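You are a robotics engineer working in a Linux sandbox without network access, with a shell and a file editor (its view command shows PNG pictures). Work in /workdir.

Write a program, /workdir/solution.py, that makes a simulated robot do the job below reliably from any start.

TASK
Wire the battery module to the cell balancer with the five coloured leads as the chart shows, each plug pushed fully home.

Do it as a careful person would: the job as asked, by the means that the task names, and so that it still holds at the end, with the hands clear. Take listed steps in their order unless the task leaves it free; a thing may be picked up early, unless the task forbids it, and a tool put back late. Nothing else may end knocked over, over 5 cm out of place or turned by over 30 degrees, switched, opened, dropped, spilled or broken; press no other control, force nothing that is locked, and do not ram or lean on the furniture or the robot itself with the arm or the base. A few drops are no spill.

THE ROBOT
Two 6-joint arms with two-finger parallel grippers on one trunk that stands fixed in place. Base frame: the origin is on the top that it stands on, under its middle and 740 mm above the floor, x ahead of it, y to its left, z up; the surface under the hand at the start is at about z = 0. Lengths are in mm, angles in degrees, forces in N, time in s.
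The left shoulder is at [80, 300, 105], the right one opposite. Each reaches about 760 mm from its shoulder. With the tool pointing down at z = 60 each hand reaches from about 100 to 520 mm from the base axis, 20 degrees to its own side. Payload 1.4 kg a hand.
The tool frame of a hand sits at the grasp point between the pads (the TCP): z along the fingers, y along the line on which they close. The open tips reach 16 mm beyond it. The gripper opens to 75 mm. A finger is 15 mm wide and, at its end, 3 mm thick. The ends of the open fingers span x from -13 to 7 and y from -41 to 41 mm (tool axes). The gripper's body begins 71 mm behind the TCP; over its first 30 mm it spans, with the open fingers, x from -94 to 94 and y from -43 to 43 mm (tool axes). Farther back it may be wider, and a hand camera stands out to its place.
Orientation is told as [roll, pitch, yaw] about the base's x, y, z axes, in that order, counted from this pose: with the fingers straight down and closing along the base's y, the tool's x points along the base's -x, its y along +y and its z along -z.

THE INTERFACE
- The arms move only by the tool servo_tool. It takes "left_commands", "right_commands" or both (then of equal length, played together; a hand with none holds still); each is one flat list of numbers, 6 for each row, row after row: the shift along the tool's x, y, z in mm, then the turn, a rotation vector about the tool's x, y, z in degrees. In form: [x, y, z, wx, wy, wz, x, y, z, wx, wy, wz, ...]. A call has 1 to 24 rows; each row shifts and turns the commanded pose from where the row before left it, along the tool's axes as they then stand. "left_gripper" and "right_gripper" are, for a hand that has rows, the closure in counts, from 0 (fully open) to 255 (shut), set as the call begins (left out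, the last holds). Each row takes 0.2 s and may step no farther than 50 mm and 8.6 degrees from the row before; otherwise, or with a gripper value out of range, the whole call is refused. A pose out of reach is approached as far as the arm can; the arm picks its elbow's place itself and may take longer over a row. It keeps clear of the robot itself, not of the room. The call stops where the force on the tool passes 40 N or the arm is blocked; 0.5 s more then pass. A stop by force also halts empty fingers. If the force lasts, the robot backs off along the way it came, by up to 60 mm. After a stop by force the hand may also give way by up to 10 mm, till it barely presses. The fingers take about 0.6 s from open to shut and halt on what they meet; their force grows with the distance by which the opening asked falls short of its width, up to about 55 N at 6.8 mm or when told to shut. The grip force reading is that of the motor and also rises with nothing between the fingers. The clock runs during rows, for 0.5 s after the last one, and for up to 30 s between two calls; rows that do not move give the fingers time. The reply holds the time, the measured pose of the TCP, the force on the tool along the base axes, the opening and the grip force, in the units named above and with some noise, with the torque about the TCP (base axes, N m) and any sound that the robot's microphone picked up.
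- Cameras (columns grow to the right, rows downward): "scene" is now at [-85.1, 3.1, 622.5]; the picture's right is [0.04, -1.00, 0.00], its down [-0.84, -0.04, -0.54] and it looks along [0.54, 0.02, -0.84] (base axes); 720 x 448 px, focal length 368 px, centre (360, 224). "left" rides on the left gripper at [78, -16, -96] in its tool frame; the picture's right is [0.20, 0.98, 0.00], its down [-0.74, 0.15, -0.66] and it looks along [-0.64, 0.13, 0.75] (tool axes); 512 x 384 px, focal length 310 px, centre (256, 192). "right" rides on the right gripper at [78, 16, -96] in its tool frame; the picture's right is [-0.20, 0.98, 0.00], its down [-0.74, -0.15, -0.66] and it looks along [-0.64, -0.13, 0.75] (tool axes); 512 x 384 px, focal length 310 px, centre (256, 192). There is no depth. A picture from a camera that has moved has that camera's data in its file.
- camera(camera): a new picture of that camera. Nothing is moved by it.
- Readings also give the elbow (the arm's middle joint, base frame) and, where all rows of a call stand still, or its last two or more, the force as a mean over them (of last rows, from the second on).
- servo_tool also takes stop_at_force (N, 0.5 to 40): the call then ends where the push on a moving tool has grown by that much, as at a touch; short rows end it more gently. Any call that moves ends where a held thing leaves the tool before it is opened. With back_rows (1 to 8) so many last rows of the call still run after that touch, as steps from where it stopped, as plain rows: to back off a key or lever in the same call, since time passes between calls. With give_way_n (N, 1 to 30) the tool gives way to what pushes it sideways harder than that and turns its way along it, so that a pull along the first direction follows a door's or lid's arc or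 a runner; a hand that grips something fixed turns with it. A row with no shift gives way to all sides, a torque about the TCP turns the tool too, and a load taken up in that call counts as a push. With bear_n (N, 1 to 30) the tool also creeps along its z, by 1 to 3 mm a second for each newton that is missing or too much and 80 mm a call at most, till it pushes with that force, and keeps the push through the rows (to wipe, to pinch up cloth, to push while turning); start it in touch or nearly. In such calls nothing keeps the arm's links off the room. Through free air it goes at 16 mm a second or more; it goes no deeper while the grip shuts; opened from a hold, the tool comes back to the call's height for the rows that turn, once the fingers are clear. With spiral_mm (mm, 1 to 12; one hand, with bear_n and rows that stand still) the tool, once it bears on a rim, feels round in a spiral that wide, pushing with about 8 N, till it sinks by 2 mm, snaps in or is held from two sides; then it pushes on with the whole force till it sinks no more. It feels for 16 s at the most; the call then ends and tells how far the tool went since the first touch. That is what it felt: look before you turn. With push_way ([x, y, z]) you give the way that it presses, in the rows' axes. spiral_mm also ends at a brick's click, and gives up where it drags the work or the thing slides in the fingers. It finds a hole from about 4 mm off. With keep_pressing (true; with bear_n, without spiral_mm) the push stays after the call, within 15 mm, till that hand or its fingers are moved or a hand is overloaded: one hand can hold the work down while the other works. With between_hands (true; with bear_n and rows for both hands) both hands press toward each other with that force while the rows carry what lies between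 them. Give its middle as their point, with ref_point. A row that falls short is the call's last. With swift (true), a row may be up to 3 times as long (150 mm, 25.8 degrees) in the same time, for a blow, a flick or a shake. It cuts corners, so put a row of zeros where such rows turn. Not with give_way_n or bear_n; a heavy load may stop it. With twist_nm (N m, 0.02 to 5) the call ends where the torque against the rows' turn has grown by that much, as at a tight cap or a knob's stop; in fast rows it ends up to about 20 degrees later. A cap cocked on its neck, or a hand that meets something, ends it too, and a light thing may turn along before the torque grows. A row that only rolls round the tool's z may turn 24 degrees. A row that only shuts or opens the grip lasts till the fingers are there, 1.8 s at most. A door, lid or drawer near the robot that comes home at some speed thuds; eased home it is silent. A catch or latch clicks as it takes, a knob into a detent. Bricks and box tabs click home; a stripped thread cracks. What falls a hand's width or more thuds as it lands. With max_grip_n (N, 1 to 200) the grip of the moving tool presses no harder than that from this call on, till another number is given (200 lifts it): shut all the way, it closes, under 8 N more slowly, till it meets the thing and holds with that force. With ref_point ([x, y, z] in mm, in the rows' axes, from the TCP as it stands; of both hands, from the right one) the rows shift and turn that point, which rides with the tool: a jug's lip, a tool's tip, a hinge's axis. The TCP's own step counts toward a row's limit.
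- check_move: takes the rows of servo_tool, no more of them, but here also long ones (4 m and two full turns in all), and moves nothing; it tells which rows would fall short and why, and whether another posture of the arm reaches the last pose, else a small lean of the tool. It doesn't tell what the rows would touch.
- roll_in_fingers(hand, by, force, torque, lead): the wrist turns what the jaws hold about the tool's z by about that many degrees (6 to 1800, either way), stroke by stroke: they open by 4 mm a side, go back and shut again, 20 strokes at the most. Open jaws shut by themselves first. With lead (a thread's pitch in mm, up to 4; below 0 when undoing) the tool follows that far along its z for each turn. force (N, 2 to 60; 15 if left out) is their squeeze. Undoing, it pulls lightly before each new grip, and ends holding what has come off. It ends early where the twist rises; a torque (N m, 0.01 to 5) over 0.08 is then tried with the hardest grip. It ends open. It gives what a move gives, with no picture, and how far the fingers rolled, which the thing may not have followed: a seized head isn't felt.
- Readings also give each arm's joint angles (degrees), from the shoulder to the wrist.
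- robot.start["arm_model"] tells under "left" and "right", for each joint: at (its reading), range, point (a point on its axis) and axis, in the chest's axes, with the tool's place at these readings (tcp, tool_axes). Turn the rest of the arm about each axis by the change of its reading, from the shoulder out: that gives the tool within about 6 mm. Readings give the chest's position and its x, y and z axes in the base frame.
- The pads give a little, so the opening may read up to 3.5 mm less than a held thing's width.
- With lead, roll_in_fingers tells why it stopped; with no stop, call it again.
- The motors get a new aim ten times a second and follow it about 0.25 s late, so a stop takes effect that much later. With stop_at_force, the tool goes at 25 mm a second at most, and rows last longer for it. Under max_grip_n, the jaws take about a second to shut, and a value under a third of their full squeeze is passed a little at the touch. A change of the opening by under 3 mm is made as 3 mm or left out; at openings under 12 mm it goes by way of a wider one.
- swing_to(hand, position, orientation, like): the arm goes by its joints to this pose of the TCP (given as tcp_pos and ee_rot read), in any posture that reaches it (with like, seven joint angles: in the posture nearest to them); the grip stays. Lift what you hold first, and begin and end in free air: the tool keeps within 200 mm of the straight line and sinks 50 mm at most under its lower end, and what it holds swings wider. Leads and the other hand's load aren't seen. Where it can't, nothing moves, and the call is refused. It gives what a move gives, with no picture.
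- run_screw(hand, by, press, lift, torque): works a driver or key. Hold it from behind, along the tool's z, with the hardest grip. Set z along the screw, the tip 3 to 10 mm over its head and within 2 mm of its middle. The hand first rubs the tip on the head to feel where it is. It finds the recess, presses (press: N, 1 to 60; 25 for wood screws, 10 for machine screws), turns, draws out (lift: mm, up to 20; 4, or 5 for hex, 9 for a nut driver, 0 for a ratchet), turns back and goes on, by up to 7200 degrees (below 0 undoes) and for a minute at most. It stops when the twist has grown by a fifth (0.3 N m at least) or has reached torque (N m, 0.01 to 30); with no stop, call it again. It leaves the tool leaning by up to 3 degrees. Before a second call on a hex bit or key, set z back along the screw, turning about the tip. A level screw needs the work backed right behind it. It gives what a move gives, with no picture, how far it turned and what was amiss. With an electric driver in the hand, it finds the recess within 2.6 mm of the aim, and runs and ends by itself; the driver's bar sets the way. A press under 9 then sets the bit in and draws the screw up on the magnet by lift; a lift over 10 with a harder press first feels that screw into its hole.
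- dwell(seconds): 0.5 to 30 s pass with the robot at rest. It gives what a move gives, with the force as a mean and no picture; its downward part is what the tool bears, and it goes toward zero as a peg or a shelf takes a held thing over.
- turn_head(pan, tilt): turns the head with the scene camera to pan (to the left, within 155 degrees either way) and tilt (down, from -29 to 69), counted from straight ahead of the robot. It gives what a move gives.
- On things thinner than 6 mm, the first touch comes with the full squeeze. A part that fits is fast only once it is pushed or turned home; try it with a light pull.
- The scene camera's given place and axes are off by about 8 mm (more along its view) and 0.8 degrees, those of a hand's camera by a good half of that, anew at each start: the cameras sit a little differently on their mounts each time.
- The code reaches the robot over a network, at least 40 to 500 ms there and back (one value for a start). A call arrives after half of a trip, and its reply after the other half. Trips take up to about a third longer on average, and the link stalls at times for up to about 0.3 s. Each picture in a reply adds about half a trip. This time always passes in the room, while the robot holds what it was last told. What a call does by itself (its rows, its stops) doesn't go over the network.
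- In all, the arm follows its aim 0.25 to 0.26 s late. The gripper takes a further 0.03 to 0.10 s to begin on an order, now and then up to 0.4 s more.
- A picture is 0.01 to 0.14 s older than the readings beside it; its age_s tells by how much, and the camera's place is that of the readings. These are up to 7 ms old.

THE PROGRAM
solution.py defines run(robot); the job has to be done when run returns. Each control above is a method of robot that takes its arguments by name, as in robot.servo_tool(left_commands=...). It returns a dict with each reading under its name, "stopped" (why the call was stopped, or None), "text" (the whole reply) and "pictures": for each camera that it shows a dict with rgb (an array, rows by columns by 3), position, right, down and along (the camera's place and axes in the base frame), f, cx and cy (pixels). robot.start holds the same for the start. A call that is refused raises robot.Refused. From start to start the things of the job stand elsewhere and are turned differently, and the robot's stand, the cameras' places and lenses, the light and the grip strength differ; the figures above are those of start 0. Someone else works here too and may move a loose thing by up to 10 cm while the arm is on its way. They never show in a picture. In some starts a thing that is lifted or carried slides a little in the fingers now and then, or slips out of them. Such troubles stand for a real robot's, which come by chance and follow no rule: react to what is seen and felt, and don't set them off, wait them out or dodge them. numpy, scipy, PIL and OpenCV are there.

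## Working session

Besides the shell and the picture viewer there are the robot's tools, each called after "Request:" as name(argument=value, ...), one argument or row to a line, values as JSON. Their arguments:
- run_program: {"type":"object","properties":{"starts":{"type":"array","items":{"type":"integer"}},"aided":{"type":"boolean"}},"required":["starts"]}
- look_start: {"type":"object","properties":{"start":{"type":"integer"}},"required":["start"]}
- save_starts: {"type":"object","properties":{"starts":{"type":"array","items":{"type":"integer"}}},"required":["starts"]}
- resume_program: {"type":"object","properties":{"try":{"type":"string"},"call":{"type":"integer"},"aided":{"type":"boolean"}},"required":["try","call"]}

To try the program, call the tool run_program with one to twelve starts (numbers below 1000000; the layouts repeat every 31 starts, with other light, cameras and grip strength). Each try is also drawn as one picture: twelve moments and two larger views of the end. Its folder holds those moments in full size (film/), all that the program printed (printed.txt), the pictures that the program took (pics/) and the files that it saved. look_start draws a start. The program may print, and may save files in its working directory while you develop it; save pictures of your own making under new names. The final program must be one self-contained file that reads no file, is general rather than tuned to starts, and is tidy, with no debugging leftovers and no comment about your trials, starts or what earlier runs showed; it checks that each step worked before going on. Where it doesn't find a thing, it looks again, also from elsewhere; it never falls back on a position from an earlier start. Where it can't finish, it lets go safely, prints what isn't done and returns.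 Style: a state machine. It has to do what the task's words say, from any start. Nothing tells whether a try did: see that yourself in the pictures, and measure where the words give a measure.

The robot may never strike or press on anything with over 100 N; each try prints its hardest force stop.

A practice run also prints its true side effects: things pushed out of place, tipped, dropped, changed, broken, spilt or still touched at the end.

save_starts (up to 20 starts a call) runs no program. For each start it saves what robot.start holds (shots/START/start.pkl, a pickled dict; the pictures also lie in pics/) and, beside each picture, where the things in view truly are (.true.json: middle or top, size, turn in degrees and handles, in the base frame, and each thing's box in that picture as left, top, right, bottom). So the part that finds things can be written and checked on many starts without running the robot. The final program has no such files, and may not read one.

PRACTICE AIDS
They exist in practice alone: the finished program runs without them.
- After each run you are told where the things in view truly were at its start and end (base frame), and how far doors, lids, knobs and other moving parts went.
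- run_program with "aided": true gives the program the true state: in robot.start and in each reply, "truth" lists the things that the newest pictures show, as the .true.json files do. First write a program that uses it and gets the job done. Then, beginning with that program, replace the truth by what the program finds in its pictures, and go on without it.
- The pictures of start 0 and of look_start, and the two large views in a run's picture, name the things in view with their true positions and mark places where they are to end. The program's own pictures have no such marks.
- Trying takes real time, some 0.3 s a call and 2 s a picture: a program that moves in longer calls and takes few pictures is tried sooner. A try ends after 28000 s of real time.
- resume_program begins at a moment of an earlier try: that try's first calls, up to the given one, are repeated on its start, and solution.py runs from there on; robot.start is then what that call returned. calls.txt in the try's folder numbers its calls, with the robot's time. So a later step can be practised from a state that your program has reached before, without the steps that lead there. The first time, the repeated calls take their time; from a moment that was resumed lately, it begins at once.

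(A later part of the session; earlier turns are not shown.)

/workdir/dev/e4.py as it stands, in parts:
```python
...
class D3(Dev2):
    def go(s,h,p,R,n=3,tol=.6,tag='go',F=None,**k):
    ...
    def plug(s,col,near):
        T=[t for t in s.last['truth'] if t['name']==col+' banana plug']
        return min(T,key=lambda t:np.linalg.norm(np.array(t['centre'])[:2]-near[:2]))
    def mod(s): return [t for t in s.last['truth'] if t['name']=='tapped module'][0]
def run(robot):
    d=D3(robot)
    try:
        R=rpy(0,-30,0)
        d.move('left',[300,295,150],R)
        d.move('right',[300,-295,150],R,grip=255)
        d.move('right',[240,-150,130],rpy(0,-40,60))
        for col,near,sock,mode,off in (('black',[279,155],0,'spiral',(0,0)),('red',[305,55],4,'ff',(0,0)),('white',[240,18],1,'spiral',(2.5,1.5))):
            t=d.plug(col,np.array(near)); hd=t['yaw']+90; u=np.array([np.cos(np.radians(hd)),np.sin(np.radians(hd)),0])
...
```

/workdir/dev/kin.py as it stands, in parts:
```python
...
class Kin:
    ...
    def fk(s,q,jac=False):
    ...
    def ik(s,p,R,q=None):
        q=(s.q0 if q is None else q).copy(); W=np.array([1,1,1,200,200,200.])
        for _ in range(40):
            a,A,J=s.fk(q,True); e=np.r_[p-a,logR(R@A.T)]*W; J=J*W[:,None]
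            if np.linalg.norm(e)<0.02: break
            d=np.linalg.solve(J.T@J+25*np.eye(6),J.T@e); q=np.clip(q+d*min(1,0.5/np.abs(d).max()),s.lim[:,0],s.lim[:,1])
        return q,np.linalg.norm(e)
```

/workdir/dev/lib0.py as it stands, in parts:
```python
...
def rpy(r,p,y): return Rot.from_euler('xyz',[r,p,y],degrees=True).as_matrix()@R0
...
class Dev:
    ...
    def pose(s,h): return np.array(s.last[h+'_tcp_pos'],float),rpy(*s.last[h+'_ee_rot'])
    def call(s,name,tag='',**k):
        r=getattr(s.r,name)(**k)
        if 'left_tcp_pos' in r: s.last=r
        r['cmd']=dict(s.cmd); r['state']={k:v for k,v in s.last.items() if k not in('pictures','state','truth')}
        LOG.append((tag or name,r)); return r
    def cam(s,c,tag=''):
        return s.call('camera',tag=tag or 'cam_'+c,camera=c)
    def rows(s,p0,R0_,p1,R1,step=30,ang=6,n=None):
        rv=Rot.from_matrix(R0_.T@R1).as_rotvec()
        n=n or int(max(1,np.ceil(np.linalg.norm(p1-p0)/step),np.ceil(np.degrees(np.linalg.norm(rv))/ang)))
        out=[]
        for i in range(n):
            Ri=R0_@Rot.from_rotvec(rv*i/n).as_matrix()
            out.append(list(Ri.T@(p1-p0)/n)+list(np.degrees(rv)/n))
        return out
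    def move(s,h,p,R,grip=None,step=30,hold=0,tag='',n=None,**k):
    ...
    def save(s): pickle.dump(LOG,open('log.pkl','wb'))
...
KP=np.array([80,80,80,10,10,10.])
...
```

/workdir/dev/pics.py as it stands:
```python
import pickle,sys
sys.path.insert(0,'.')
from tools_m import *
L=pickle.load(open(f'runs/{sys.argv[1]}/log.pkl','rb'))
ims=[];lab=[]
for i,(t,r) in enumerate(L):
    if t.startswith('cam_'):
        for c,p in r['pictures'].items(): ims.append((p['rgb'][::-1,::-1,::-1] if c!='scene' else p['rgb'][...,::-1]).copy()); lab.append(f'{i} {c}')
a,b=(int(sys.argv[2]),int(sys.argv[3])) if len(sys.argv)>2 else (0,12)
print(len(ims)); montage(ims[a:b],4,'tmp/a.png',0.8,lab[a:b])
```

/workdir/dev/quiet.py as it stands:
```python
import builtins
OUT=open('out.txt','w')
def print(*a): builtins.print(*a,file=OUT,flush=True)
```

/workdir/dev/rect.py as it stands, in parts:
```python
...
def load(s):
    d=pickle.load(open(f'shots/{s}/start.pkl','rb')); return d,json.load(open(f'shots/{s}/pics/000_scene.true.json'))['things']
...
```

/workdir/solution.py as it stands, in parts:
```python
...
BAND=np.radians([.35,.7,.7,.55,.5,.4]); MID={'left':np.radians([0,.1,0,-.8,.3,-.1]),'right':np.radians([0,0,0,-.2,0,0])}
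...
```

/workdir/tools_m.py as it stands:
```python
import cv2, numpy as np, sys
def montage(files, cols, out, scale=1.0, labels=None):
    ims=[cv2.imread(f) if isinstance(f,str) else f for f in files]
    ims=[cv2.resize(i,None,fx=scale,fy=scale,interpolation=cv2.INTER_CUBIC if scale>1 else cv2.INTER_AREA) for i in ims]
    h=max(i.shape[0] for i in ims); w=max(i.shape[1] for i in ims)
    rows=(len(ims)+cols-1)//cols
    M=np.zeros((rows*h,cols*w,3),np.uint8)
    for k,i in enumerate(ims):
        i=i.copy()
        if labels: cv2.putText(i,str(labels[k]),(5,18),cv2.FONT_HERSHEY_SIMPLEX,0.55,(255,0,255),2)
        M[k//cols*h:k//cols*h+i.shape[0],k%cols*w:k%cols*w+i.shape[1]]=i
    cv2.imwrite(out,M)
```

View /workdir/tmp/a.png

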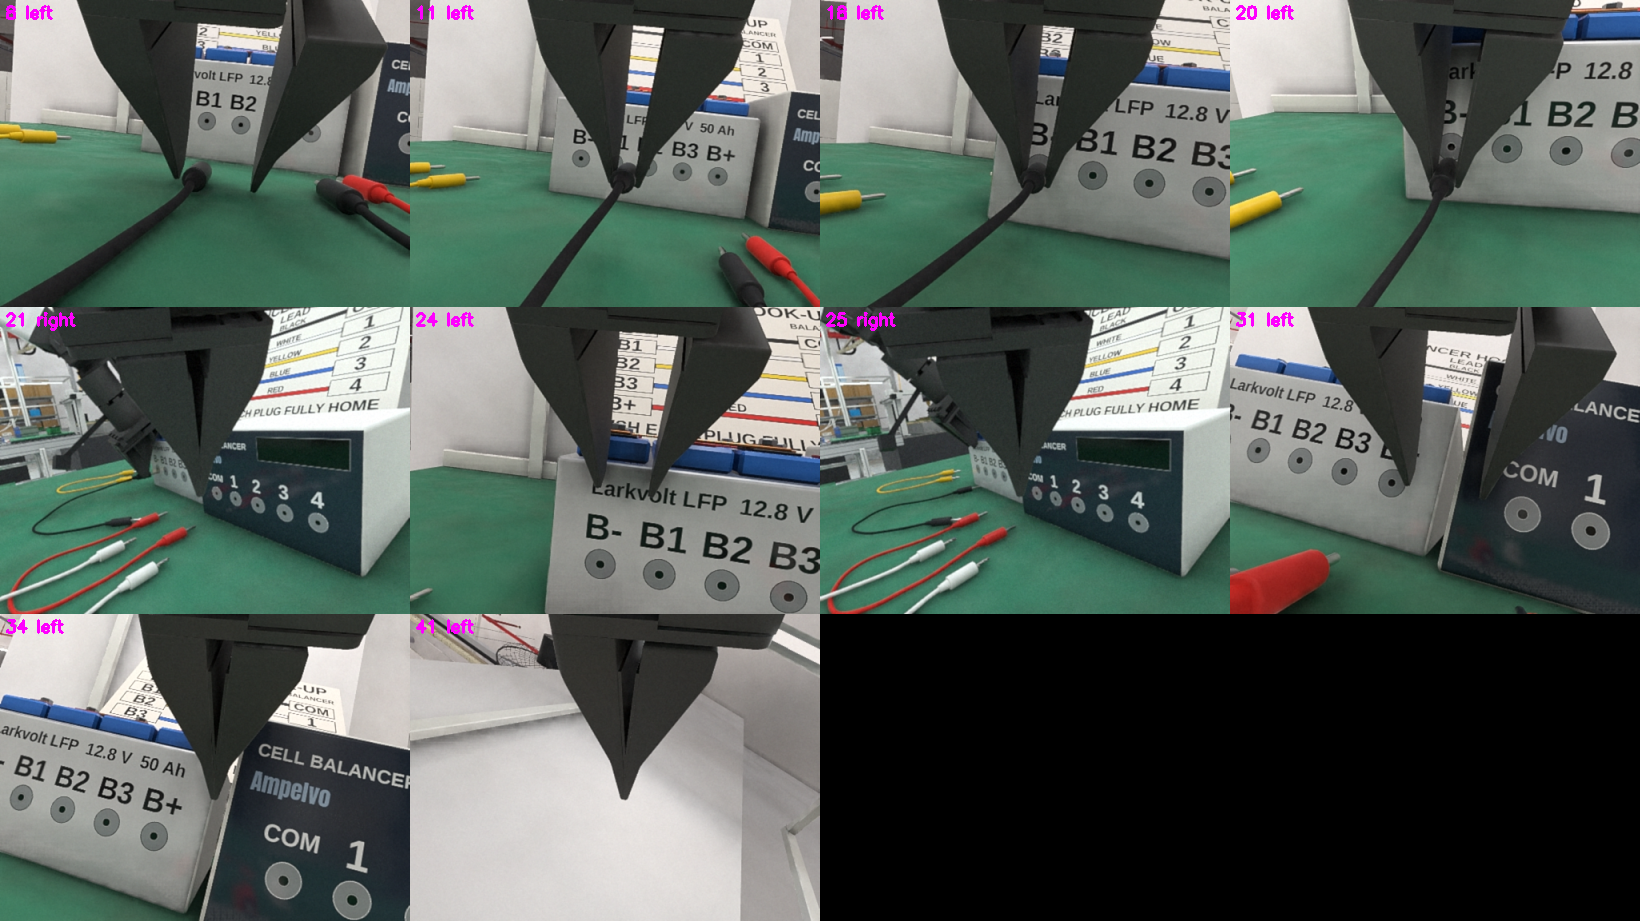

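```bash
cd /workdir && cut -c1-150 runs/006_start0/calls.txt | head -30
```

```text
1 1.8 s servo_tool
2 3.7 s servo_tool
3 6.7 s servo_tool
4 8.6 s servo_tool
5 9.9 s servo_tool
6 11.0 s servo_tool
7 12.1 s servo_tool
8 12.2 s camera
9 14.4 s servo_tool
10 15.7 s servo_tool
11 15.9 s camera
12 17.7 s servo_tool
13 18.8 s servo_tool
14 19.9 s servo_tool
15 20.9 s servo_tool
16 22.0 s servo_tool
17 23.1 s servo_tool
18 23.3 s camera
19 41.1 s servo_tool
20 41.2 s camera
21 41.5 s camera
22 43.3 s servo_tool
23 44.4 s servo_tool
24 44.5 s camera
25 44.8 s camera
26 46.2 s servo_tool
27 48.0 s servo_tool
28 49.4 s servo_tool
29 50.4 s servo_tool
30 51.5 s servo_tool
```

```bash
cd /workdir && python3 - <<'EOF'
import pickle,numpy as np
L=pickle.load(open('runs/006_start0/log.pkl','rb'))
st={k:L[0][1][k] for k in('arm_model','chest position')}
cmd={h:[np.array(x).tolist() for x in L[17][1]['cmd'][h]] for h in('left','right')}
open('dev/res17.py','w').write(f'ST={st!r}\nCMD={cmd!r}\n')
print(L[17][0],L[17][1]['time'])
EOF
python3 - <<'EOF'
s=open('/workdir/dev/e4.py').read()
open('/workdir/dev/d3.py','w').write(s[:s.index('def run(')])
EOF
cat > dev/e5.py <<'EOF'
def run(robot):
    robot.start.update(ST)
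    d=D3(robot); d.cmd={h:(np.array(c[0]),np.array(c[1])) for h,c in CMD.items()}
    try:
        a=np.radians(-3); n=np.array([np.cos(a),np.sin(a),0]); p,A=d.pose('left'); p=p+[0,0.5,0]
        def show():
            t=d.plug('black',p+[20,0,0]); print('   >>',t['centre'],t['yaw'],t['tilt'],d.mod()['centre'],[l for l in d.last['text'].split('\n') if 'sound' in l or 'hear' in l or 'click' in l],d.last['left_contact_force'],d.last['left_wrist_torque'])
        for dist,F in ((2,0),(4,0),(6,0),(8,0),(8,2),(10,4),(12,6),(14,9),(16,12),(18,16),(20,20),(22,24),(22,28)):
            x=min(dist,(d.pose('left')[0]-p)@n+3) if F else dist
            print('--',dist,x,F)
            d.go('left',p+n*x,A,n=1,F=n*F,tag='push',step=12); show()
        d.cam('left')
        p2,A2=d.pose('left')
        d.go('left',p2-n*1,A2,n=1,F=n*0,step=12); show()
        d.move('left',*d.cmd['left'],grip=170,hold=3); show()
        d.move('left',p2-n*25+[0,0,45],A); show(); d.cam('left')
        d.move('left',p2-n*60+[0,0,70],rpy(0,-20,0)); show(); d.cam('left'); d.cam('scene')
    finally:
        d.save()
EOF
cat dev/quiet.py dev/kin.py dev/lib0.py dev/d3.py dev/res17.py dev/e5.py > solution.py
```

```text
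aim 23.1
```

Request:
resume_program(
  try="006_start0",
  call=17,
  aided=true,
)

```text
start 0: the program ran to its end; ended at 47 s after 21 calls; force stops 0; side effects: none; picture: runs/007_start0/film.png
truly, at the start (base frame, mm): black balance lead middle [173.0, 129.0, 2.0]; black banana plug middle [279.0, 155.0, 6.0], turned -95.0 degrees; black banana plug middle [274.0, 86.0, 6.0], turned -95.0 degrees; white balance lead middle [139.0, -25.0, 4.0]; white banana plug middle [240.0, 18.0, 6.0], turned -85.0 degrees; white banana plug middle [246.0, -51.0, 6.0], turned -85.0 degrees; yellow balance lead middle [299.0, 389.0, 2.0]; yellow banana plug middle [407.0, 372.0, 6.0], turned -117.0 degrees; yellow banana plug middle [375.0, 310.0, 6.0], turned -117.0 degrees; blue balance lead middle [330.0, -330.0, 2.0]; blue banana plug middle [399.0, -245.0, 6.0], turned -57.0 degrees; blue banana plug middle [437.0, -303.0, 6.0], turned -57.0 degrees; red balance lead middle [201.0, 20.0, 2.0]; red banana plug middle [305.0, 55.0, 6.0], turned -90.0 degrees; red banana plug middle [305.0, -15.0, 6.0], turned -90.0 degrees; tapped module middle [463.0, 122.0, 57.0], turned -93.0 degrees
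truly, at the end (base frame, mm): black balance lead middle [250.0, 190.0, 13.0]; black banana plug middle [389.0, 194.0, 40.0], turned -93.0 degrees; black banana plug middle [277.0, 81.0, 6.0], turned -134.0 degrees; white balance lead middle [139.0, -25.0, 4.0]; white banana plug middle [240.0, 18.0, 6.0], turned -85.0 degrees; white banana plug middle [246.0, -51.0, 6.0], turned -85.0 degrees; yellow balance lead middle [299.0, 389.0, 2.0]; yellow banana plug middle [407.0, 372.0, 6.0], turned -117.0 degrees; yellow banana plug middle [375.0, 310.0, 6.0], turned -117.0 degrees; blue balance lead middle [330.0, -330.0, 2.0]; red balance lead middle [201.0, 20.0, 2.0]; red banana plug middle [305.0, 55.0, 6.0], turned -90.0 degrees; red banana plug middle [305.0, -15.0, 6.0], turned -90.0 degrees; tapped module middle [463.0, 122.0, 57.0], turned -93.0 degrees; wiring chart middle [679.0, 56.0, 183.0], turned -89.0 degrees
```

```bash
cd /workdir && cut -c1-230 runs/007_start0/out.txt; python3 dev/pics.py 007_start0
```

```text
-- 2 2 0
push l t 24.2 at [361.9 192.9  53.4] [ -2.  -47.2   0.9] err [-4.9  2.5 -3.7] [0.4 0.9 0.3] dq [ 0.1 -0.4  0.5  0.9  0.3  0.4] F [-2.9, 0.1, -0.3] w 10.6 55.3  
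      left over [ 2.5  0.8 -0.3] [ 0.1 -0.2  0.2]
   >> [374.0, 195.0, 39.0] -93.0 92 [463.0, 122.0, 57.0] [] [-2.9, 0.1, -0.3] [0.05, 0.02, 0.06]
-- 4 4 0
push l t 25.4 at [361.5 191.7  54.2] [ -2.  -47.2   0.7] err [-3.1  4.2 -4. ] [0.7 0.5 0.4] dq [-0.1 -0.2  0.8  0.1  0.4 -0. ] F [-0.7, 2.2, -2.6] w 10.6 55.0  
      left over [ 0.1 -0.3  0.5] [ 0.1 -0.2 -0. ]
   >> [374.0, 195.0, 39.0] -93.0 92 [463.0, 122.0, 57.0] [] [-0.7, 2.2, -2.6] [-0.03, -0.06, -0.02]
-- 6 6 0
push l t 26.4 at [364.5 193.1  53.9] [ -1.7 -47.1   0.5] err [-5.8  2.6 -2.7] [0.5 0.8 0.1] dq [ 0.1 -0.7  0.7  1.1  0.2  0.1] F [-5.1, 1.3, 0.9] w 10.6 54.9  
      left over [1.1 1.2 0.2] [ 0.3 -0.1 -0. ]
   >> [376.0, 195.0, 39.0] -93.0 92 [463.0, 122.0, 57.0] [] [-5.1, 1.3, 0.9] [0.01, -0.09, 0.04]
-- 8 8 0
push l t 27.6 at [364.6 191.8  53.4] [ -1.8 -47.    0.4] err [-6.8  4.2 -3.2] [ 1.   0.9 -0.2] dq [ 0.1 -1.   0.9  1.3  0.4 -0.4] F [-4.9, 3.5, 1.4] w 10.6 54.8  
      left over [-0.8  0.  -0.3] [ 0.2  0.  -0.2]
   >> [377.0, 195.0, 39.0] -93.0 92 [463.0, 122.0, 57.0] [] [-4.9, 3.5, 1.4] [-0.08, -0.12, -0.02]
-- 8 8 2
push l t 28.7 at [365.4 193.3  53.9] [ -1.9 -47.    0.9] err [-14.9   4.9 -10.4] [ 1.6  3.1 -0.7] dq [ 0.3 -0.9  1.1  3.1 -0.1 -0.3] F [-7.3, 2.6, 1.5] w 10.6 54.9  
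      left over [0.  1.5 0.2] [0.1 0.  0.2]
   >> [377.0, 195.0, 39.0] -93.0 92 [463.0, 122.0, 57.0] [] [-7.3, 2.6, 1.5] [0.07, -0.13, 0.06]
-- 10 10 4
push l t 29.9 at [366.8 193.2  54.2] [ -1.8 -47.1   0.7] err [-25.1   8.5 -20.3] [ 2.2  5.9 -0.4] dq [ 0.2 -1.   1.6  5.8 -0.5  0.4] F [-9.4, 1.3, 1.0] w 10.6 55.1  
      left over [-0.6  1.5  0.5] [ 0.2 -0.1  0.1]
   >> [378.0, 194.0, 39.0] -93.0 92 [463.0, 122.0, 57.0] [] [-9.4, 1.3, 1.0] [-0.05, -0.05, 0.05]
-- 12 12 6
push l t 31.2 at [371.  192.9  54.4] [ -1.8 -47.5   0.9] err [-31.9   8.6 -29.4] [ 3.3  8.  -1.2] dq [ 0.7 -0.6  2.1  7.2 -0.6 -0. ] F [-9.2, 2.3, -0.6] w 10.6 55.4  
      left over [1.6 1.3 0.7] [ 0.2 -0.5  0.3]
   >> [382.0, 194.0, 39.0] -93.0 92 [463.0, 122.0, 57.0] [] [-9.2, 2.3, -0.6] [0.02, 0.07, 0.02]
-- 14 14 9
push l t 32.5 at [372.  193.   54.6] [ -1.8 -47.5   1. ] err [-42.    9.5 -40.5] [ 4.  10.7 -1.8] dq [ 0.9 -0.8  2.7  9.4 -1.2  0.1] F [-14.4, 2.4, 0.9] w 10.6 55.5  
      left over [0.6 1.5 0.9] [ 0.2 -0.5  0.4]
   >> [382.0, 194.0, 39.0] -93.0 92 [463.0, 122.0, 57.0] [] [-14.4, 2.4, 0.9] [0.01, -0.02, 0.07]
-- 16 16 12
push l t 33.8 at [373.4 193.3  55.1] [ -1.8 -47.2   0.9] err [-54.2  10.8 -55.1] [ 5.  14.7 -2.5] dq [ 1.1 -0.8  3.2 13.1 -2.1  0.4] F [-18.0, 1.7, 1.3] w 10.6 54.7  
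      left over [0.  1.9 1.4] [ 0.2 -0.2  0.3]
   >> [383.0, 194.0, 39.0] -93.0 92 [463.0, 122.0, 57.0] [] [-18.0, 1.7, 1.3] [0.01, -0.07, 0.13]
-- 18 18 16
push l t 35.3 at [374.8 192.8  55.7] [ -1.9 -47.4   1.1] err [-70.7  14.5 -79.7] [ 7.2 20.4 -3.3] dq [ 1.2 -0.9  4.2 18.4 -2.7  0.3] F [-22.9, 3.0, 3.2] w 10.6 54.7  
      left over [-0.6  1.5  2. ] [ 0.1 -0.4  0.4]
   >> [383.0, 194.0, 39.0] -93.0 92 [463.0, 122.0, 57.0] [] [-22.9, 3.0, 3.2] [-0.09, 0.11, 0.07]
-- 20 20 20
push l t 36.8 at [377.3 193.   56.4] [ -1.8 -47.4   1. ] err [ -82.8   13.4 -101.7] [ 8.8 25.4 -4.6] dq [ 1.7 -0.8  4.9 22.8 -3.6  0.4] F [-28.2, 2.5, 3.7] w 10.6 54.9  
      left over [-0.1  1.8  2.7] [ 0.2 -0.4  0.4]
   >> [385.0, 194.0, 39.0] -93.0 92 [463.0, 122.0, 57.0] [] [-28.2, 2.5, 3.7] [-0.08, 0.12, 0.15]
-- 22 22 24
push l t 38.3 at [380.1 193.1  57. ] [ -1.9 -47.4   1.1] err [ -92.4   13.  -124.8] [10.5 30.3 -5.7] dq [ 1.8 -0.6  5.5 27.1 -4.6  0.3] F [-30.4, 3.0, 1.9] w 10.6 54.7  
      left over [0.7 2.1 3.3] [ 0.1 -0.4  0.4]
   >> [387.0, 194.0, 39.0] -93.0 92 [463.0, 122.0, 57.0] [] [-30.4, 3.0, 1.9] [-0.02, 0.2, 0.17]
-- 22 22 28
push l t 39.8 at [377.4 192.   54.5] [ -1.7 -46.5   0.6] err [ -98.5   14.6 -140.2] [12.5 34.7 -6.8] dq [ 1.6 -0.2  4.9 32.1 -5.8 -0.1] F [0.9, -0.5, -4.2] w 10.6 55.1 stopped in row 3 (left hand): the arm was blocked; the command
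      left over [-2.   1.   0.8] [0.3 0.5 0.1]
   >> [389.0, 194.0, 40.0] -93.0 91 [463.0, 122.0, 57.0] ['heard: snap'] [0.9, -0.5, -4.2] [0.08, 0.18, -0.01]
go l t 41.2 at [377.4 191.3  54.2] [ -1.7 -47.3   0.8] err [ 2.7 -1.4 -0.4] [-0.1 -0.3 -0. ] dq [ 0.   0.5 -0.1 -0.7 -0.   0. ] F [2.3, -0.8, 0.8] w 10.6 55.3  
      left over [ 1.  -0.8 -0.3] [ 0.  -0.8  0.2]
   >> [389.0, 194.0, 40.0] -93.0 91 [463.0, 122.0, 57.0] [] [2.3, -0.8, 0.8] [0.0, 0.22, -0.1]
 l t 42.9 at [377.5 192.2  54.2] [ -1.6 -47.3   0.8] err [ 2.8 -0.5 -0.4] [-0.1 -0.3  0. ] dq [-0.1  0.5 -0.1 -0.7 -0.  -0.1] F [2.2, -1.2, 0.1] w 24.8 0.1  
   >> [389.0, 194.0, 40.0] -93.0 91 [463.0, 122.0, 57.0] [] [2.2, -1.2, 0.1] [0.0, 0.1, -0.07]
 l t 44.0 at [355.6 194.6  97. ] [ -2.3 -47.8   1.3] err [ 3.2  1.3 -2.5] [-0.1 -0.8  0.4] dq [-0.4  0.1  1.  -1.9  0.1 -0.2] F [0.8, 0.5, -3.4] w 24.8 0.0  
   >> [389.0, 194.0, 40.0] -93.0 91 [463.0, 122.0, 57.0] [] [0.8, 0.5, -3.4] [-0.04, -0.09, -0.04]
 l t 45.9 at [319.8 196.2 125.7] [  0.1 -22.3   0.3] err [2.3 1.1 1.2] [ 0.1 -2.3  0.3] dq [ 0.2 -1.5  1.4 -1.8  1.1  0.2] F [-4.3, 2.9, -3.4] w 24.8 0.1  
   >> [389.0, 194.0, 40.0] -93.0 91 [463.0, 122.0, 57.0] [] [-4.3, 2.9, -3.4] [0.04, -0.08, 0.03]
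4
```

```bash
cd /workdir
python3 - <<'EOF'
import pickle
L=pickle.load(open('runs/007_start0/log.pkl','rb'))
for t,r in L:
    if r.get('stopped'): print(r['stopped']); print({k:v for k,v in r.items() if k not in('truth','state','pictures','cmd','text','arm_model')})
L=pickle.load(open('runs/005_start0/log.pkl','rb'))
for t,r in L:
    if r.get('stopped'): print(r['stopped'],r.get('stops so far'))
EOF
```

```text
stopped in row 3 (left hand): the arm was blocked; the commanded pose is now the measured one
{'stopped': 'stopped in row 3 (left hand): the arm was blocked; the commanded pose is now the measured one', 'time': 39.8, 'left_tcp_pos': [377.4, 192.0, 54.5], 'left_ee_rot': [-1.7, -46.5, 0.6], 'left_contact_force': [0.9, -0.5, -4.2], 'left_wrist_torque': [0.08, 0.18, -0.01], 'left_width': 10.6, 'left_finger_force': 55.1, 'left_joint angles': [24.6, -10.6, 0.0, 140.4, 6.0, 106.3, 17.8], 'left_elbow': [34.0, 311.9, 365.0], 'right_tcp_pos': [240.2, -151.7, 130.9], 'right_ee_rot': [0.2, -39.6, 59.5], 'right_contact_force': [0.5, 0.2, -0.3], 'right_wrist_torque': [0.03, 0.01, -0.01], 'right_width': 0.0, 'right_finger_force': 36.2, 'right_joint angles': [30.9, -33.8, 0.0, 132.4, 45.5, 72.1, -22.8], 'right_elbow': [-49.0, -364.9, 324.1], "left joints allow a turn about the tool's z of": [140.0, -100.0], 'chest position': [-0.2, -0.0, 105.1], 'chest axes': [[1.0, -0.0001, -0.0001], [0.0001, 1.0, 0.0], [0.0001, 0.0, 1.0]], 'head pan, tilt': [2.4, 57.6], 'heard': 'snap', 'stops so far': 1, 'stopped in row 3 (left hand)': 'the arm was blocked; the commanded pose is now the measured one'}
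stopped in row 2 (right hand): the force on the tool passed its limit at 43 N (the readings are from after the stop); the commanded pose is now the measured one 1, the hardest at 43 N
stopped in row 4 (right hand): the force on the tool passed its limit at 45 N (the readings are from after the stop); the commanded pose is now the measured one 2, the hardest at 45 N
stopped in row 16 (right hand): the force on the tool passed its limit at 42 N (the readings are from after the stop); the commanded pose is now the measured one 3, the hardest at 45 N
stopped in row 16 (right hand): the force on the tool passed its limit at 46 N (the readings are from after the stop); the commanded pose is now the measured one 4, the hardest at 46 N
stopped in row 11 (right hand): the force on the tool passed its limit at 41 N (the readings are from after the stop); the commanded pose is now the measured one 5, the hardest at 46 N
```

View /workdir/tmp/a.png

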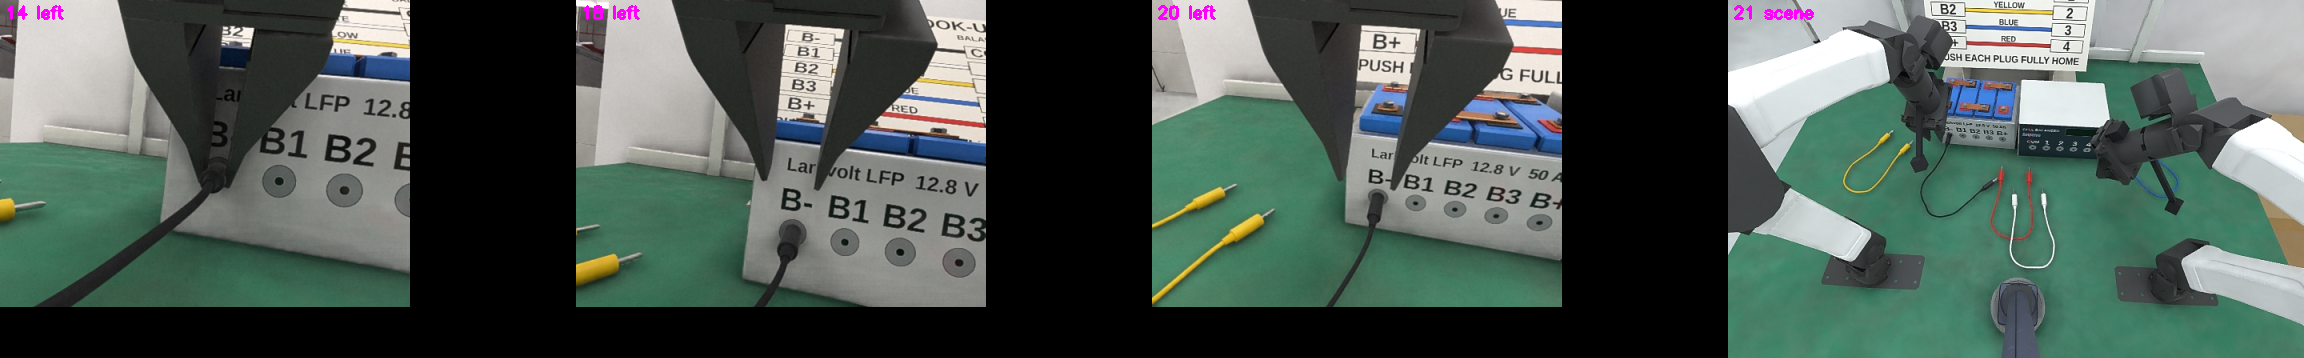

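```bash
cd /workdir && cat > dev/e6.py <<'EOF'
def run(robot):
    robot.start.update(ST)
    d=D3(robot); d.cmd={h:(np.array(c[0]),np.array(c[1])) for h,c in CMD.items()}
    try:
        a=np.radians(-3); n=np.array([np.cos(a),np.sin(a),0]); p,A=d.pose('left'); p=p+[0,0.5,0]
        def show():
            t=d.plug('black',p+[20,0,0]); print('   >>',t['centre'],t['yaw'],t['tilt'],d.mod()['centre'],d.last.get('heard'),d.last['left_wrist_torque'])
        for dist,F in ((6,0),(10,4),(14,10),(16,16),(18,18),(18,20),(19,21),(19,22),(20,23),(20,24),(20,25),(20,26),(20,27),(20,28),(20,29),(20,30),(20,32)):
            print('--',dist,F)
            d.go('left',p+n*dist,A,n=1,F=n*F,tag='push',step=12); show()
            if d.last['stopped']: break
        for fz in (0,-6):
          for dist,F in ((20,20),(20,24),(20,26),(20,28),(20,30),(20,32),(20,34)):
            print('--',dist,F,fz)
            d.go('left',p+n*dist+[0,0,1.5],A,n=1,F=n*F+[0,0,fz],tag='push',step=25); show()
            if d.last['stopped']: break
    finally:
        d.save()
EOF
cat dev/quiet.py dev/kin.py dev/lib0.py dev/d3.py dev/res17.py dev/e6.py > solution.py
```

```text
(no output)
```

Request:
resume_program(
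  try="006_start0",
  call=17,
  aided=true,
)

```text
start 0: the program ran to its end; ended at 54 s after 24 calls; force stops 0; side effects: bw black lead a is still touched; picture: runs/008_start0/film.png
truly, at the start (base frame, mm): black balance lead middle [173.0, 129.0, 2.0]; black banana plug middle [279.0, 155.0, 6.0], turned -95.0 degrees; black banana plug middle [274.0, 86.0, 6.0], turned -95.0 degrees; white balance lead middle [139.0, -25.0, 4.0]; white banana plug middle [240.0, 18.0, 6.0], turned -85.0 degrees; white banana plug middle [246.0, -51.0, 6.0], turned -85.0 degrees; yellow balance lead middle [299.0, 389.0, 2.0]; yellow banana plug middle [407.0, 372.0, 6.0], turned -117.0 degrees; yellow banana plug middle [375.0, 310.0, 6.0], turned -117.0 degrees; blue balance lead middle [330.0, -330.0, 2.0]; blue banana plug middle [399.0, -245.0, 6.0], turned -57.0 degrees; blue banana plug middle [437.0, -303.0, 6.0], turned -57.0 degrees; red balance lead middle [201.0, 20.0, 2.0]; red banana plug middle [305.0, 55.0, 6.0], turned -90.0 degrees; red banana plug middle [305.0, -15.0, 6.0], turned -90.0 degrees; tapped module middle [463.0, 122.0, 57.0], turned -93.0 degrees
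truly, at the end (base frame, mm): black balance lead middle [250.0, 190.0, 14.0]; black banana plug middle [389.0, 194.0, 40.0], turned -93.0 degrees; black banana plug middle [277.0, 81.0, 6.0], turned -134.0 degrees; white balance lead middle [139.0, -25.0, 4.0]; white banana plug middle [240.0, 18.0, 6.0], turned -85.0 degrees; white banana plug middle [246.0, -51.0, 6.0], turned -85.0 degrees; yellow balance lead middle [299.0, 389.0, 2.0]; yellow banana plug middle [407.0, 372.0, 6.0], turned -117.0 degrees; yellow banana plug middle [375.0, 310.0, 6.0], turned -117.0 degrees; blue balance lead middle [330.0, -330.0, 2.0]; red balance lead middle [201.0, 20.0, 2.0]; red banana plug middle [305.0, 55.0, 6.0], turned -90.0 degrees; red banana plug middle [305.0, -15.0, 6.0], turned -90.0 degrees; tapped module middle [463.0, 122.0, 57.0], turned -93.0 degrees; wiring chart middle [679.0, 56.0, 183.0], turned -89.0 degrees
```

```bash
cd /workdir && grep -v "left over" runs/008_start0/out.txt | cut -c1-230 | paste - - - | sed 's/push l//; s/w 10.6 5....//'
```

```text
-- 6 0	 t 24.4 at [360.3 192.7  52.6] [ -1.  -46.3  -0.3] err [-10.5   2.4  -4.5] [ 1.1  1.8 -0.2] dq [ 0.6 -0.9  0.6  2.6  0.5  0.2] F [-6.9, -0.8, 3.2]  	   >> [372.0, 194.0, 38.0] -94.0 91 [463.0, 122.0, 57.0] None [0.0, -0.26, 0.09]
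-- 10 4	 t 25.9 at [361.3 193.4  52. ] [ -1.2 -46.    0. ] err [-31.2   7.3 -22.5] [ 2.9  7.  -1.3] dq [ 0.9 -1.3  1.7  7.2 -0.6  0. ] F [-12.2, 3.6, 2.9]  	   >> [372.0, 195.0, 37.0] -93.0 93 [463.0, 122.0, 57.0] None [-0.05, -0.17, -0.04]
-- 14 10	 t 27.6 at [367.9 193.7  52.4] [ -1.7 -46.5   0.6] err [-52.9  11.4 -51. ] [ 4.7 13.9 -2.3] dq [ 1.  -1.   3.1 12.6 -2.   0.5] F [-16.6, 2.7, 0.8]  	   >> [377.0, 195.0, 37.0] -93.0 97 [463.0, 122.0, 57.0] None [-0.02, -0.06, 0.1]
-- 16 16	 t 29.3 at [371.5 193.5  53.6] [ -1.5 -46.7   0.5] err [-72.3  13.5 -81.7] [ 7.4 21.1 -3.8] dq [ 1.4 -0.7  4.  18.9 -3.1  0.3] F [-23.5, 2.9, 2.0]  	   >> [378.0, 195.0, 38.0] -93.0 95 [463.0, 122.0, 57.0] None [-0.05, 0.06, 0.16]
-- 18 18	 t 30.6 at [372.  193.6  53.8] [ -1.7 -46.7   0.8] err [-80.2  14.2 -92.8] [ 8.4 23.6 -4.4] dq [ 1.6 -1.1  4.8 21.2 -3.5  0.1] F [-27.5, 4.5, 4.5]  	   >> [379.0, 195.0, 38.0] -93.0 95 [463.0, 122.0, 57.0] None [0.02, 0.05, 0.12]
-- 18 20	 t 31.9 at [377.4 192.9  56. ] [ -2.1 -47.8   1.4] err [ -79.8   15.7 -101.9] [ 8.7 24.9 -4.1] dq [ 1.3 -0.4  4.9 21.9 -3.7  0.4] F [-24.4, 4.0, 0.6]  	   >> [384.0, 194.0, 39.0] -93.0 92 [463.0, 122.0, 57.0] None [-0.16, 0.2, 0.03]
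-- 19 21	 t 33.0 at [378.3 192.8  56.3] [ -1.8 -47.5   1.2] err [ -80.5   15.9 -103.5] [ 8.9 25.5 -4.2] dq [ 1.1 -0.3  4.8 22.5 -3.7  0.4] F [-21.5, 2.9, 2.4]  	   >> [385.0, 194.0, 39.0] -93.0 91 [463.0, 122.0, 57.0] None [-0.04, 0.26, 0.04]
-- 19 22	 t 34.1 at [378.4 192.8  56.3] [ -1.8 -47.5   1.2] err [ -80.    15.3 -102. ] [ 9.2 26.3 -4.3] dq [ 1.1 -0.3  3.7 24.4 -4.   0.4] F [-23.0, 1.8, 5.6]  	   >> [385.0, 194.0, 39.0] -93.0 91 [463.0, 122.0, 57.0] None [0.03, 0.48, 0.07]
-- 20 23	 t 35.1 at [378.7 193.   56.3] [ -1.8 -47.6   1.2] err [ -84.2   13.7 -108.3] [ 9.6 27.6 -4.9] dq [ 1.5 -0.4  4.  25.7 -4.1  0.3] F [-25.1, 2.5, 5.0]  	   >> [385.0, 194.0, 39.0] -93.0 91 [463.0, 122.0, 57.0] None [0.0, 0.33, 0.11]
-- 20 24	 t 36.2 at [378.8 192.9  56.5] [ -1.8 -47.6   1.2] err [ -85.9   14.5 -113.3] [ 9.9 28.4 -5. ] dq [ 1.4 -0.4  4.4 25.9 -4.3  0.3] F [-24.2, 1.5, 5.4]  	   >> [385.0, 194.0, 39.0] -93.0 91 [463.0, 122.0, 57.0] None [0.05, 0.48, 0.07]
-- 20 25	 t 37.3 at [379.  193.   56.5] [ -1.8 -47.7   1.2] err [ -88.    14.  -118.3] [10.4 29.5 -5.3] dq [ 1.5 -0.4  4.4 27.2 -4.5  0.4] F [-24.6, 2.1, 5.1]  	   >> [385.0, 194.0, 39.0] -93.0 91 [463.0, 122.0, 57.0] None [0.02, 0.47, 0.03]
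-- 20 26	 t 38.4 at [379.4 193.   56.6] [ -1.8 -47.8   1.3] err [ -89.9   14.4 -124.5] [10.8 30.3 -5.5] dq [ 1.5 -0.2  5.  27.5 -4.6  0.2] F [-26.1, 2.8, 4.7]  	   >> [385.0, 194.0, 39.0] -93.0 91 [463.0, 122.0, 57.0] None [0.01, 0.38, 0.07]
-- 20 27	 t 39.5 at [379.9 193.   56.9] [ -1.9 -47.8   1.3] err [ -91.8   13.5 -129.9] [11.1 31.5 -5.9] dq [ 1.7 -0.2  5.1 28.6 -4.9  0.3] F [-27.0, 3.2, 4.4]  	   >> [385.0, 194.0, 39.0] -93.0 91 [463.0, 122.0, 57.0] None [0.07, 0.42, 0.09]
-- 20 28	 t 40.9 at [374.7 192.3  54.1] [ -1.7 -46.5   0.6] err [ -97.6   14.2 -136. ] [11.9 33.7 -6.7] dq [ 1.6 -0.4  5.  31.  -5.8  0.1] F [0.7, -1.0, -1.3] stopped in row 2 (left hand): the arm was blocked; the command	   >> [385.0, 194.0, 40.0] -93.0 90 [463.0, 122.0, 57.0] None [0.1, 0.2, 0.05]
-- 20 20 0	 t 43.0 at [382.1 192.7  56.8] [ -2.1 -48.    1.4] err [ -77.6   13.8 -102.6] [ 8.6 24.7 -4.3] dq [ 1.1  0.1  4.9 21.2 -3.7  0.2] F [-19.4, 1.0, 1.0]  	   >> [389.0, 194.0, 40.0] -93.0 91 [463.0, 122.0, 57.0] snap [0.05, 0.45, 0.03]
-- 20 24 0	 t 44.1 at [383.  192.7  57.5] [ -2.4 -48.3   1.7] err [ -79.7   15.6 -123.7] [10.8 28.7 -5.2] dq [ 0.8  1.5  4.8 24.  -4.5 -0.7] F [-15.8, 0.0, -1.3]  	   >> [389.0, 194.0, 40.0] -93.0 91 [463.0, 122.0, 57.0] None [0.12, 0.52, 0.04]
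-- 20 26 0	 t 45.1 at [383.5 192.7  57.9] [ -2.4 -48.4   1.7] err [ -85.4   15.9 -140.1] [11.9 31.5 -5.7] dq [ 1.   1.6  5.8 26.  -4.9 -0.6] F [-18.7, 0.5, -1.7]  	   >> [389.0, 194.0, 40.0] -93.0 91 [463.0, 122.0, 57.0] None [0.01, 0.54, 0.03]
-- 20 28 0	 t 46.5 at [378.5 191.9  55. ] [ -2.3 -47.    1. ] err [ -93.5   14.1 -152.4] [13.  35.  -7.1] dq [ 1.2  1.6  5.9 29.6 -6.1 -0.6] F [-0.4, 0.1, -3.7] stopped in row 2 (left hand): the arm was blocked; the command	   >> [389.0, 194.0, 40.0] -93.0 89 [463.0, 122.0, 57.0] None [0.09, 0.16, 0.04]
-- 20 20 -6	 t 48.2 at [381.7 192.8  56.8] [ -2.5 -47.8   1.8] err [-55.4   8.7 -62.8] [ 5.4 17.3 -4.1] dq [ 0.6  0.1  2.2 15.7 -4.  -0.3] F [-15.9, 1.3, 5.9]  	   >> [389.0, 194.0, 40.0] -93.0 89 [463.0, 122.0, 57.0] None [-0.01, 0.29, -0.08]
-- 20 24 -6	 t 49.3 at [382.2 192.9  57.2] [ -2.5 -48.1   1.7] err [-66.7  11.7 -82.2] [ 6.9 21.5 -4. ] dq [ 0.8  0.1  2.9 19.5 -3.9  0.3] F [-17.4, 0.2, 4.8]  	   >> [389.0, 194.0, 40.0] -93.0 90 [463.0, 122.0, 57.0] None [0.02, 0.26, 0.05]
-- 20 26 -6	 t 50.4 at [382.7 192.9  57.3] [ -2.6 -48.2   2. ] err [ -76.3   14.3 -103.2] [ 8.9 25.  -4.7] dq [ 1.   0.3  4.6 21.5 -4.2 -0.4] F [-23.6, 3.2, -0.1]  	   >> [389.0, 194.0, 40.0] -93.0 90 [463.0, 122.0, 57.0] None [-0.1, 0.06, 0.0]
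-- 20 28 -6	 t 51.5 at [382.9 192.9  57.6] [ -2.5 -48.3   1.9] err [ -80.8   13.4 -113. ] [ 9.2 27.2 -5. ] dq [ 1.1  0.2  4.9 23.5 -4.6  0.3] F [-22.8, 3.6, 0.6]  	   >> [389.0, 194.0, 40.0] -93.0 90 [463.0, 122.0, 57.0] None [-0.04, 0.22, 0.04]
-- 20 30 -6	 t 52.5 at [383.2 193.   57.8] [ -2.5 -48.4   1.9] err [ -85.4   13.4 -124.6] [10.3 29.5 -5.6] dq [ 1.2  0.4  5.2 25.6 -5.  -0. ] F [-24.1, 2.2, 0.6]  	   >> [389.0, 194.0, 40.0] -93.0 90 [463.0, 122.0, 57.0] None [0.01, 0.23, 0.08]
-- 20 32 -6	 t 54.1 at [378.3 191.8  54.9] [ -2.5 -47.    1.3] err [ -95.3   12.1 -141. ] [11.6 33.4 -7.1] dq [ 1.6  0.4  5.8 29.1 -6.1 -0.1] F [1.7, -0.7, -3.5] stopped in row 2 (left hand): the arm was blocked; the command	   >> [389.0, 194.0, 40.0] -93.0 89 [463.0, 122.0, 57.0] None [0.1, 0.17, -0.01]
```

```bash
cd /workdir
cat > dev/e7.py <<'EOF'
def run(robot):
    robot.start.update(ST)
    d=D3(robot); d.cmd={h:(np.array(c[0]),np.array(c[1])) for h,c in CMD.items()}
    h='left'; K=d.K[h]; lead=np.array([MID[h]-BAND*.8,MID[h]+BAND*.8]); I=np.arange(6); way=np.ones(6,int)
    a=np.radians(-3); n=np.array([np.cos(a),np.sin(a),0]); s=np.array([-n[1],n[0],0]); Z=np.array([0,0,1.])
    A=rpy(-1.8,-46,0.7); tipt=rpy(-1.8,-47,0.6).T@(42*n-9*Z); hole=np.array([364.6,192.5,53.8])+rpy(-1.8,-47,0.6)@tipt-5*n
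    A=rpy(-1.8,-47,0.6)
    def tip():
        p,R=d.pose(h); e=p+R@tipt-hole; return np.array([e@n,e@s,e[2]])
    def glide(t,F=0,learn=True,rows=3):
        q=d.q(h); qd=K.ik(hole+t[0]*n+t[1]*s+t[2]*Z-A@tipt,A,q)[0]; e=qd-q
        go=np.abs(e)>np.radians(.06); k=(e>0).astype(int)
        qc=np.where(go,qd+lead[k,I],q+lead.mean(0))+K.fk(qd,True)[2][:3].T@(n*F)/1000/KP
        p,R=K.fk(qc); rws=d.rows(*d.cmd[h],p,R,n=max(rows,int(np.linalg.norm(p-d.cmd[h][0])/12)+1))+[[0]*6]; d.cmd[h]=(p,R)
        r=d.call('servo_tool',left_commands=[float(v) for x in rws for v in x]); q2=d.q(h)
        if r['stopped']: d.cmd[h]=d.pose(h)
        mv=go&(np.abs(q2-q)>np.radians(.1))&(np.sign(q2-q)==np.sign(e))
        if learn: lead[k[mv],I[mv]]+=.7*((qc-q2)[mv]-lead[k[mv],I[mv]])
        T=d.plug('black',hole); print(np.round(t,1),F,'err',(tip()-t).round(1),'e',np.degrees(e).round(2),'lag',np.degrees(qc-q2).round(2),T['centre'],T['tilt'],r['left_contact_force'],r['stopped'] or '')
    try:
        for o in ((0,0),(2,0),(-2,0),(0,2),(0,-2),(3,0),(-3,0),(0,3),(0,-3),(4,0),(0,4)):
            print('====',o)
            for x in (-18,-12,-7,-2.5): glide(np.array([x,*o]))
            glide(np.array([2,*o]),0,False); glide(np.array([4,*o]),2,False); glide(np.array([6,*o]),4,False)
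            t=tip(); glide(np.array([-6,t[1],t[2]]),0,False)
    finally:
        d.save()
EOF
cat dev/quiet.py dev/kin.py dev/lib0.py dev/d3.py dev/res17.py dev/e7.py > solution.py
```

```text
(no output)
```

Request:
resume_program(
  try="006_start0",
  call=17,
  aided=true,
)

```text
start 0: the program ran to its end; ended at 157 s after 88 calls; force stops 0; side effects: bw black lead a is still touched; picture: runs/009_start0/film.png
truly, at the start (base frame, mm): black balance lead middle [173.0, 129.0, 2.0]; black banana plug middle [279.0, 155.0, 6.0], turned -95.0 degrees; black banana plug middle [274.0, 86.0, 6.0], turned -95.0 degrees; white balance lead middle [139.0, -25.0, 4.0]; white banana plug middle [240.0, 18.0, 6.0], turned -85.0 degrees; white banana plug middle [246.0, -51.0, 6.0], turned -85.0 degrees; yellow balance lead middle [299.0, 389.0, 2.0]; yellow banana plug middle [407.0, 372.0, 6.0], turned -117.0 degrees; yellow banana plug middle [375.0, 310.0, 6.0], turned -117.0 degrees; blue balance lead middle [330.0, -330.0, 2.0]; blue banana plug middle [399.0, -245.0, 6.0], turned -57.0 degrees; blue banana plug middle [437.0, -303.0, 6.0], turned -57.0 degrees; red balance lead middle [201.0, 20.0, 2.0]; red banana plug middle [305.0, 55.0, 6.0], turned -90.0 degrees; red banana plug middle [305.0, -15.0, 6.0], turned -90.0 degrees; tapped module middle [463.0, 122.0, 57.0], turned -93.0 degrees
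truly, at the end (base frame, mm): black balance lead middle [235.0, 190.0, 13.0]; black banana plug middle [365.0, 198.0, 39.0], turned -93.0 degrees; black banana plug middle [277.0, 81.0, 6.0], turned -132.0 degrees; white balance lead middle [139.0, -25.0, 4.0]; white banana plug middle [240.0, 18.0, 6.0], turned -85.0 degrees; white banana plug middle [246.0, -51.0, 6.0], turned -85.0 degrees; yellow balance lead middle [299.0, 389.0, 2.0]; yellow banana plug middle [407.0, 372.0, 6.0], turned -117.0 degrees; yellow banana plug middle [375.0, 310.0, 6.0], turned -117.0 degrees; blue balance lead middle [330.0, -330.0, 2.0]; red balance lead middle [201.0, 20.0, 2.0]; red banana plug middle [305.0, 55.0, 6.0], turned -90.0 degrees; red banana plug middle [305.0, -15.0, 6.0], turned -90.0 degrees; tapped module middle [463.0, 122.0, 57.0], turned -93.0 degrees; wiring chart middle [679.0, 56.0, 183.0], turned -89.0 degrees
```

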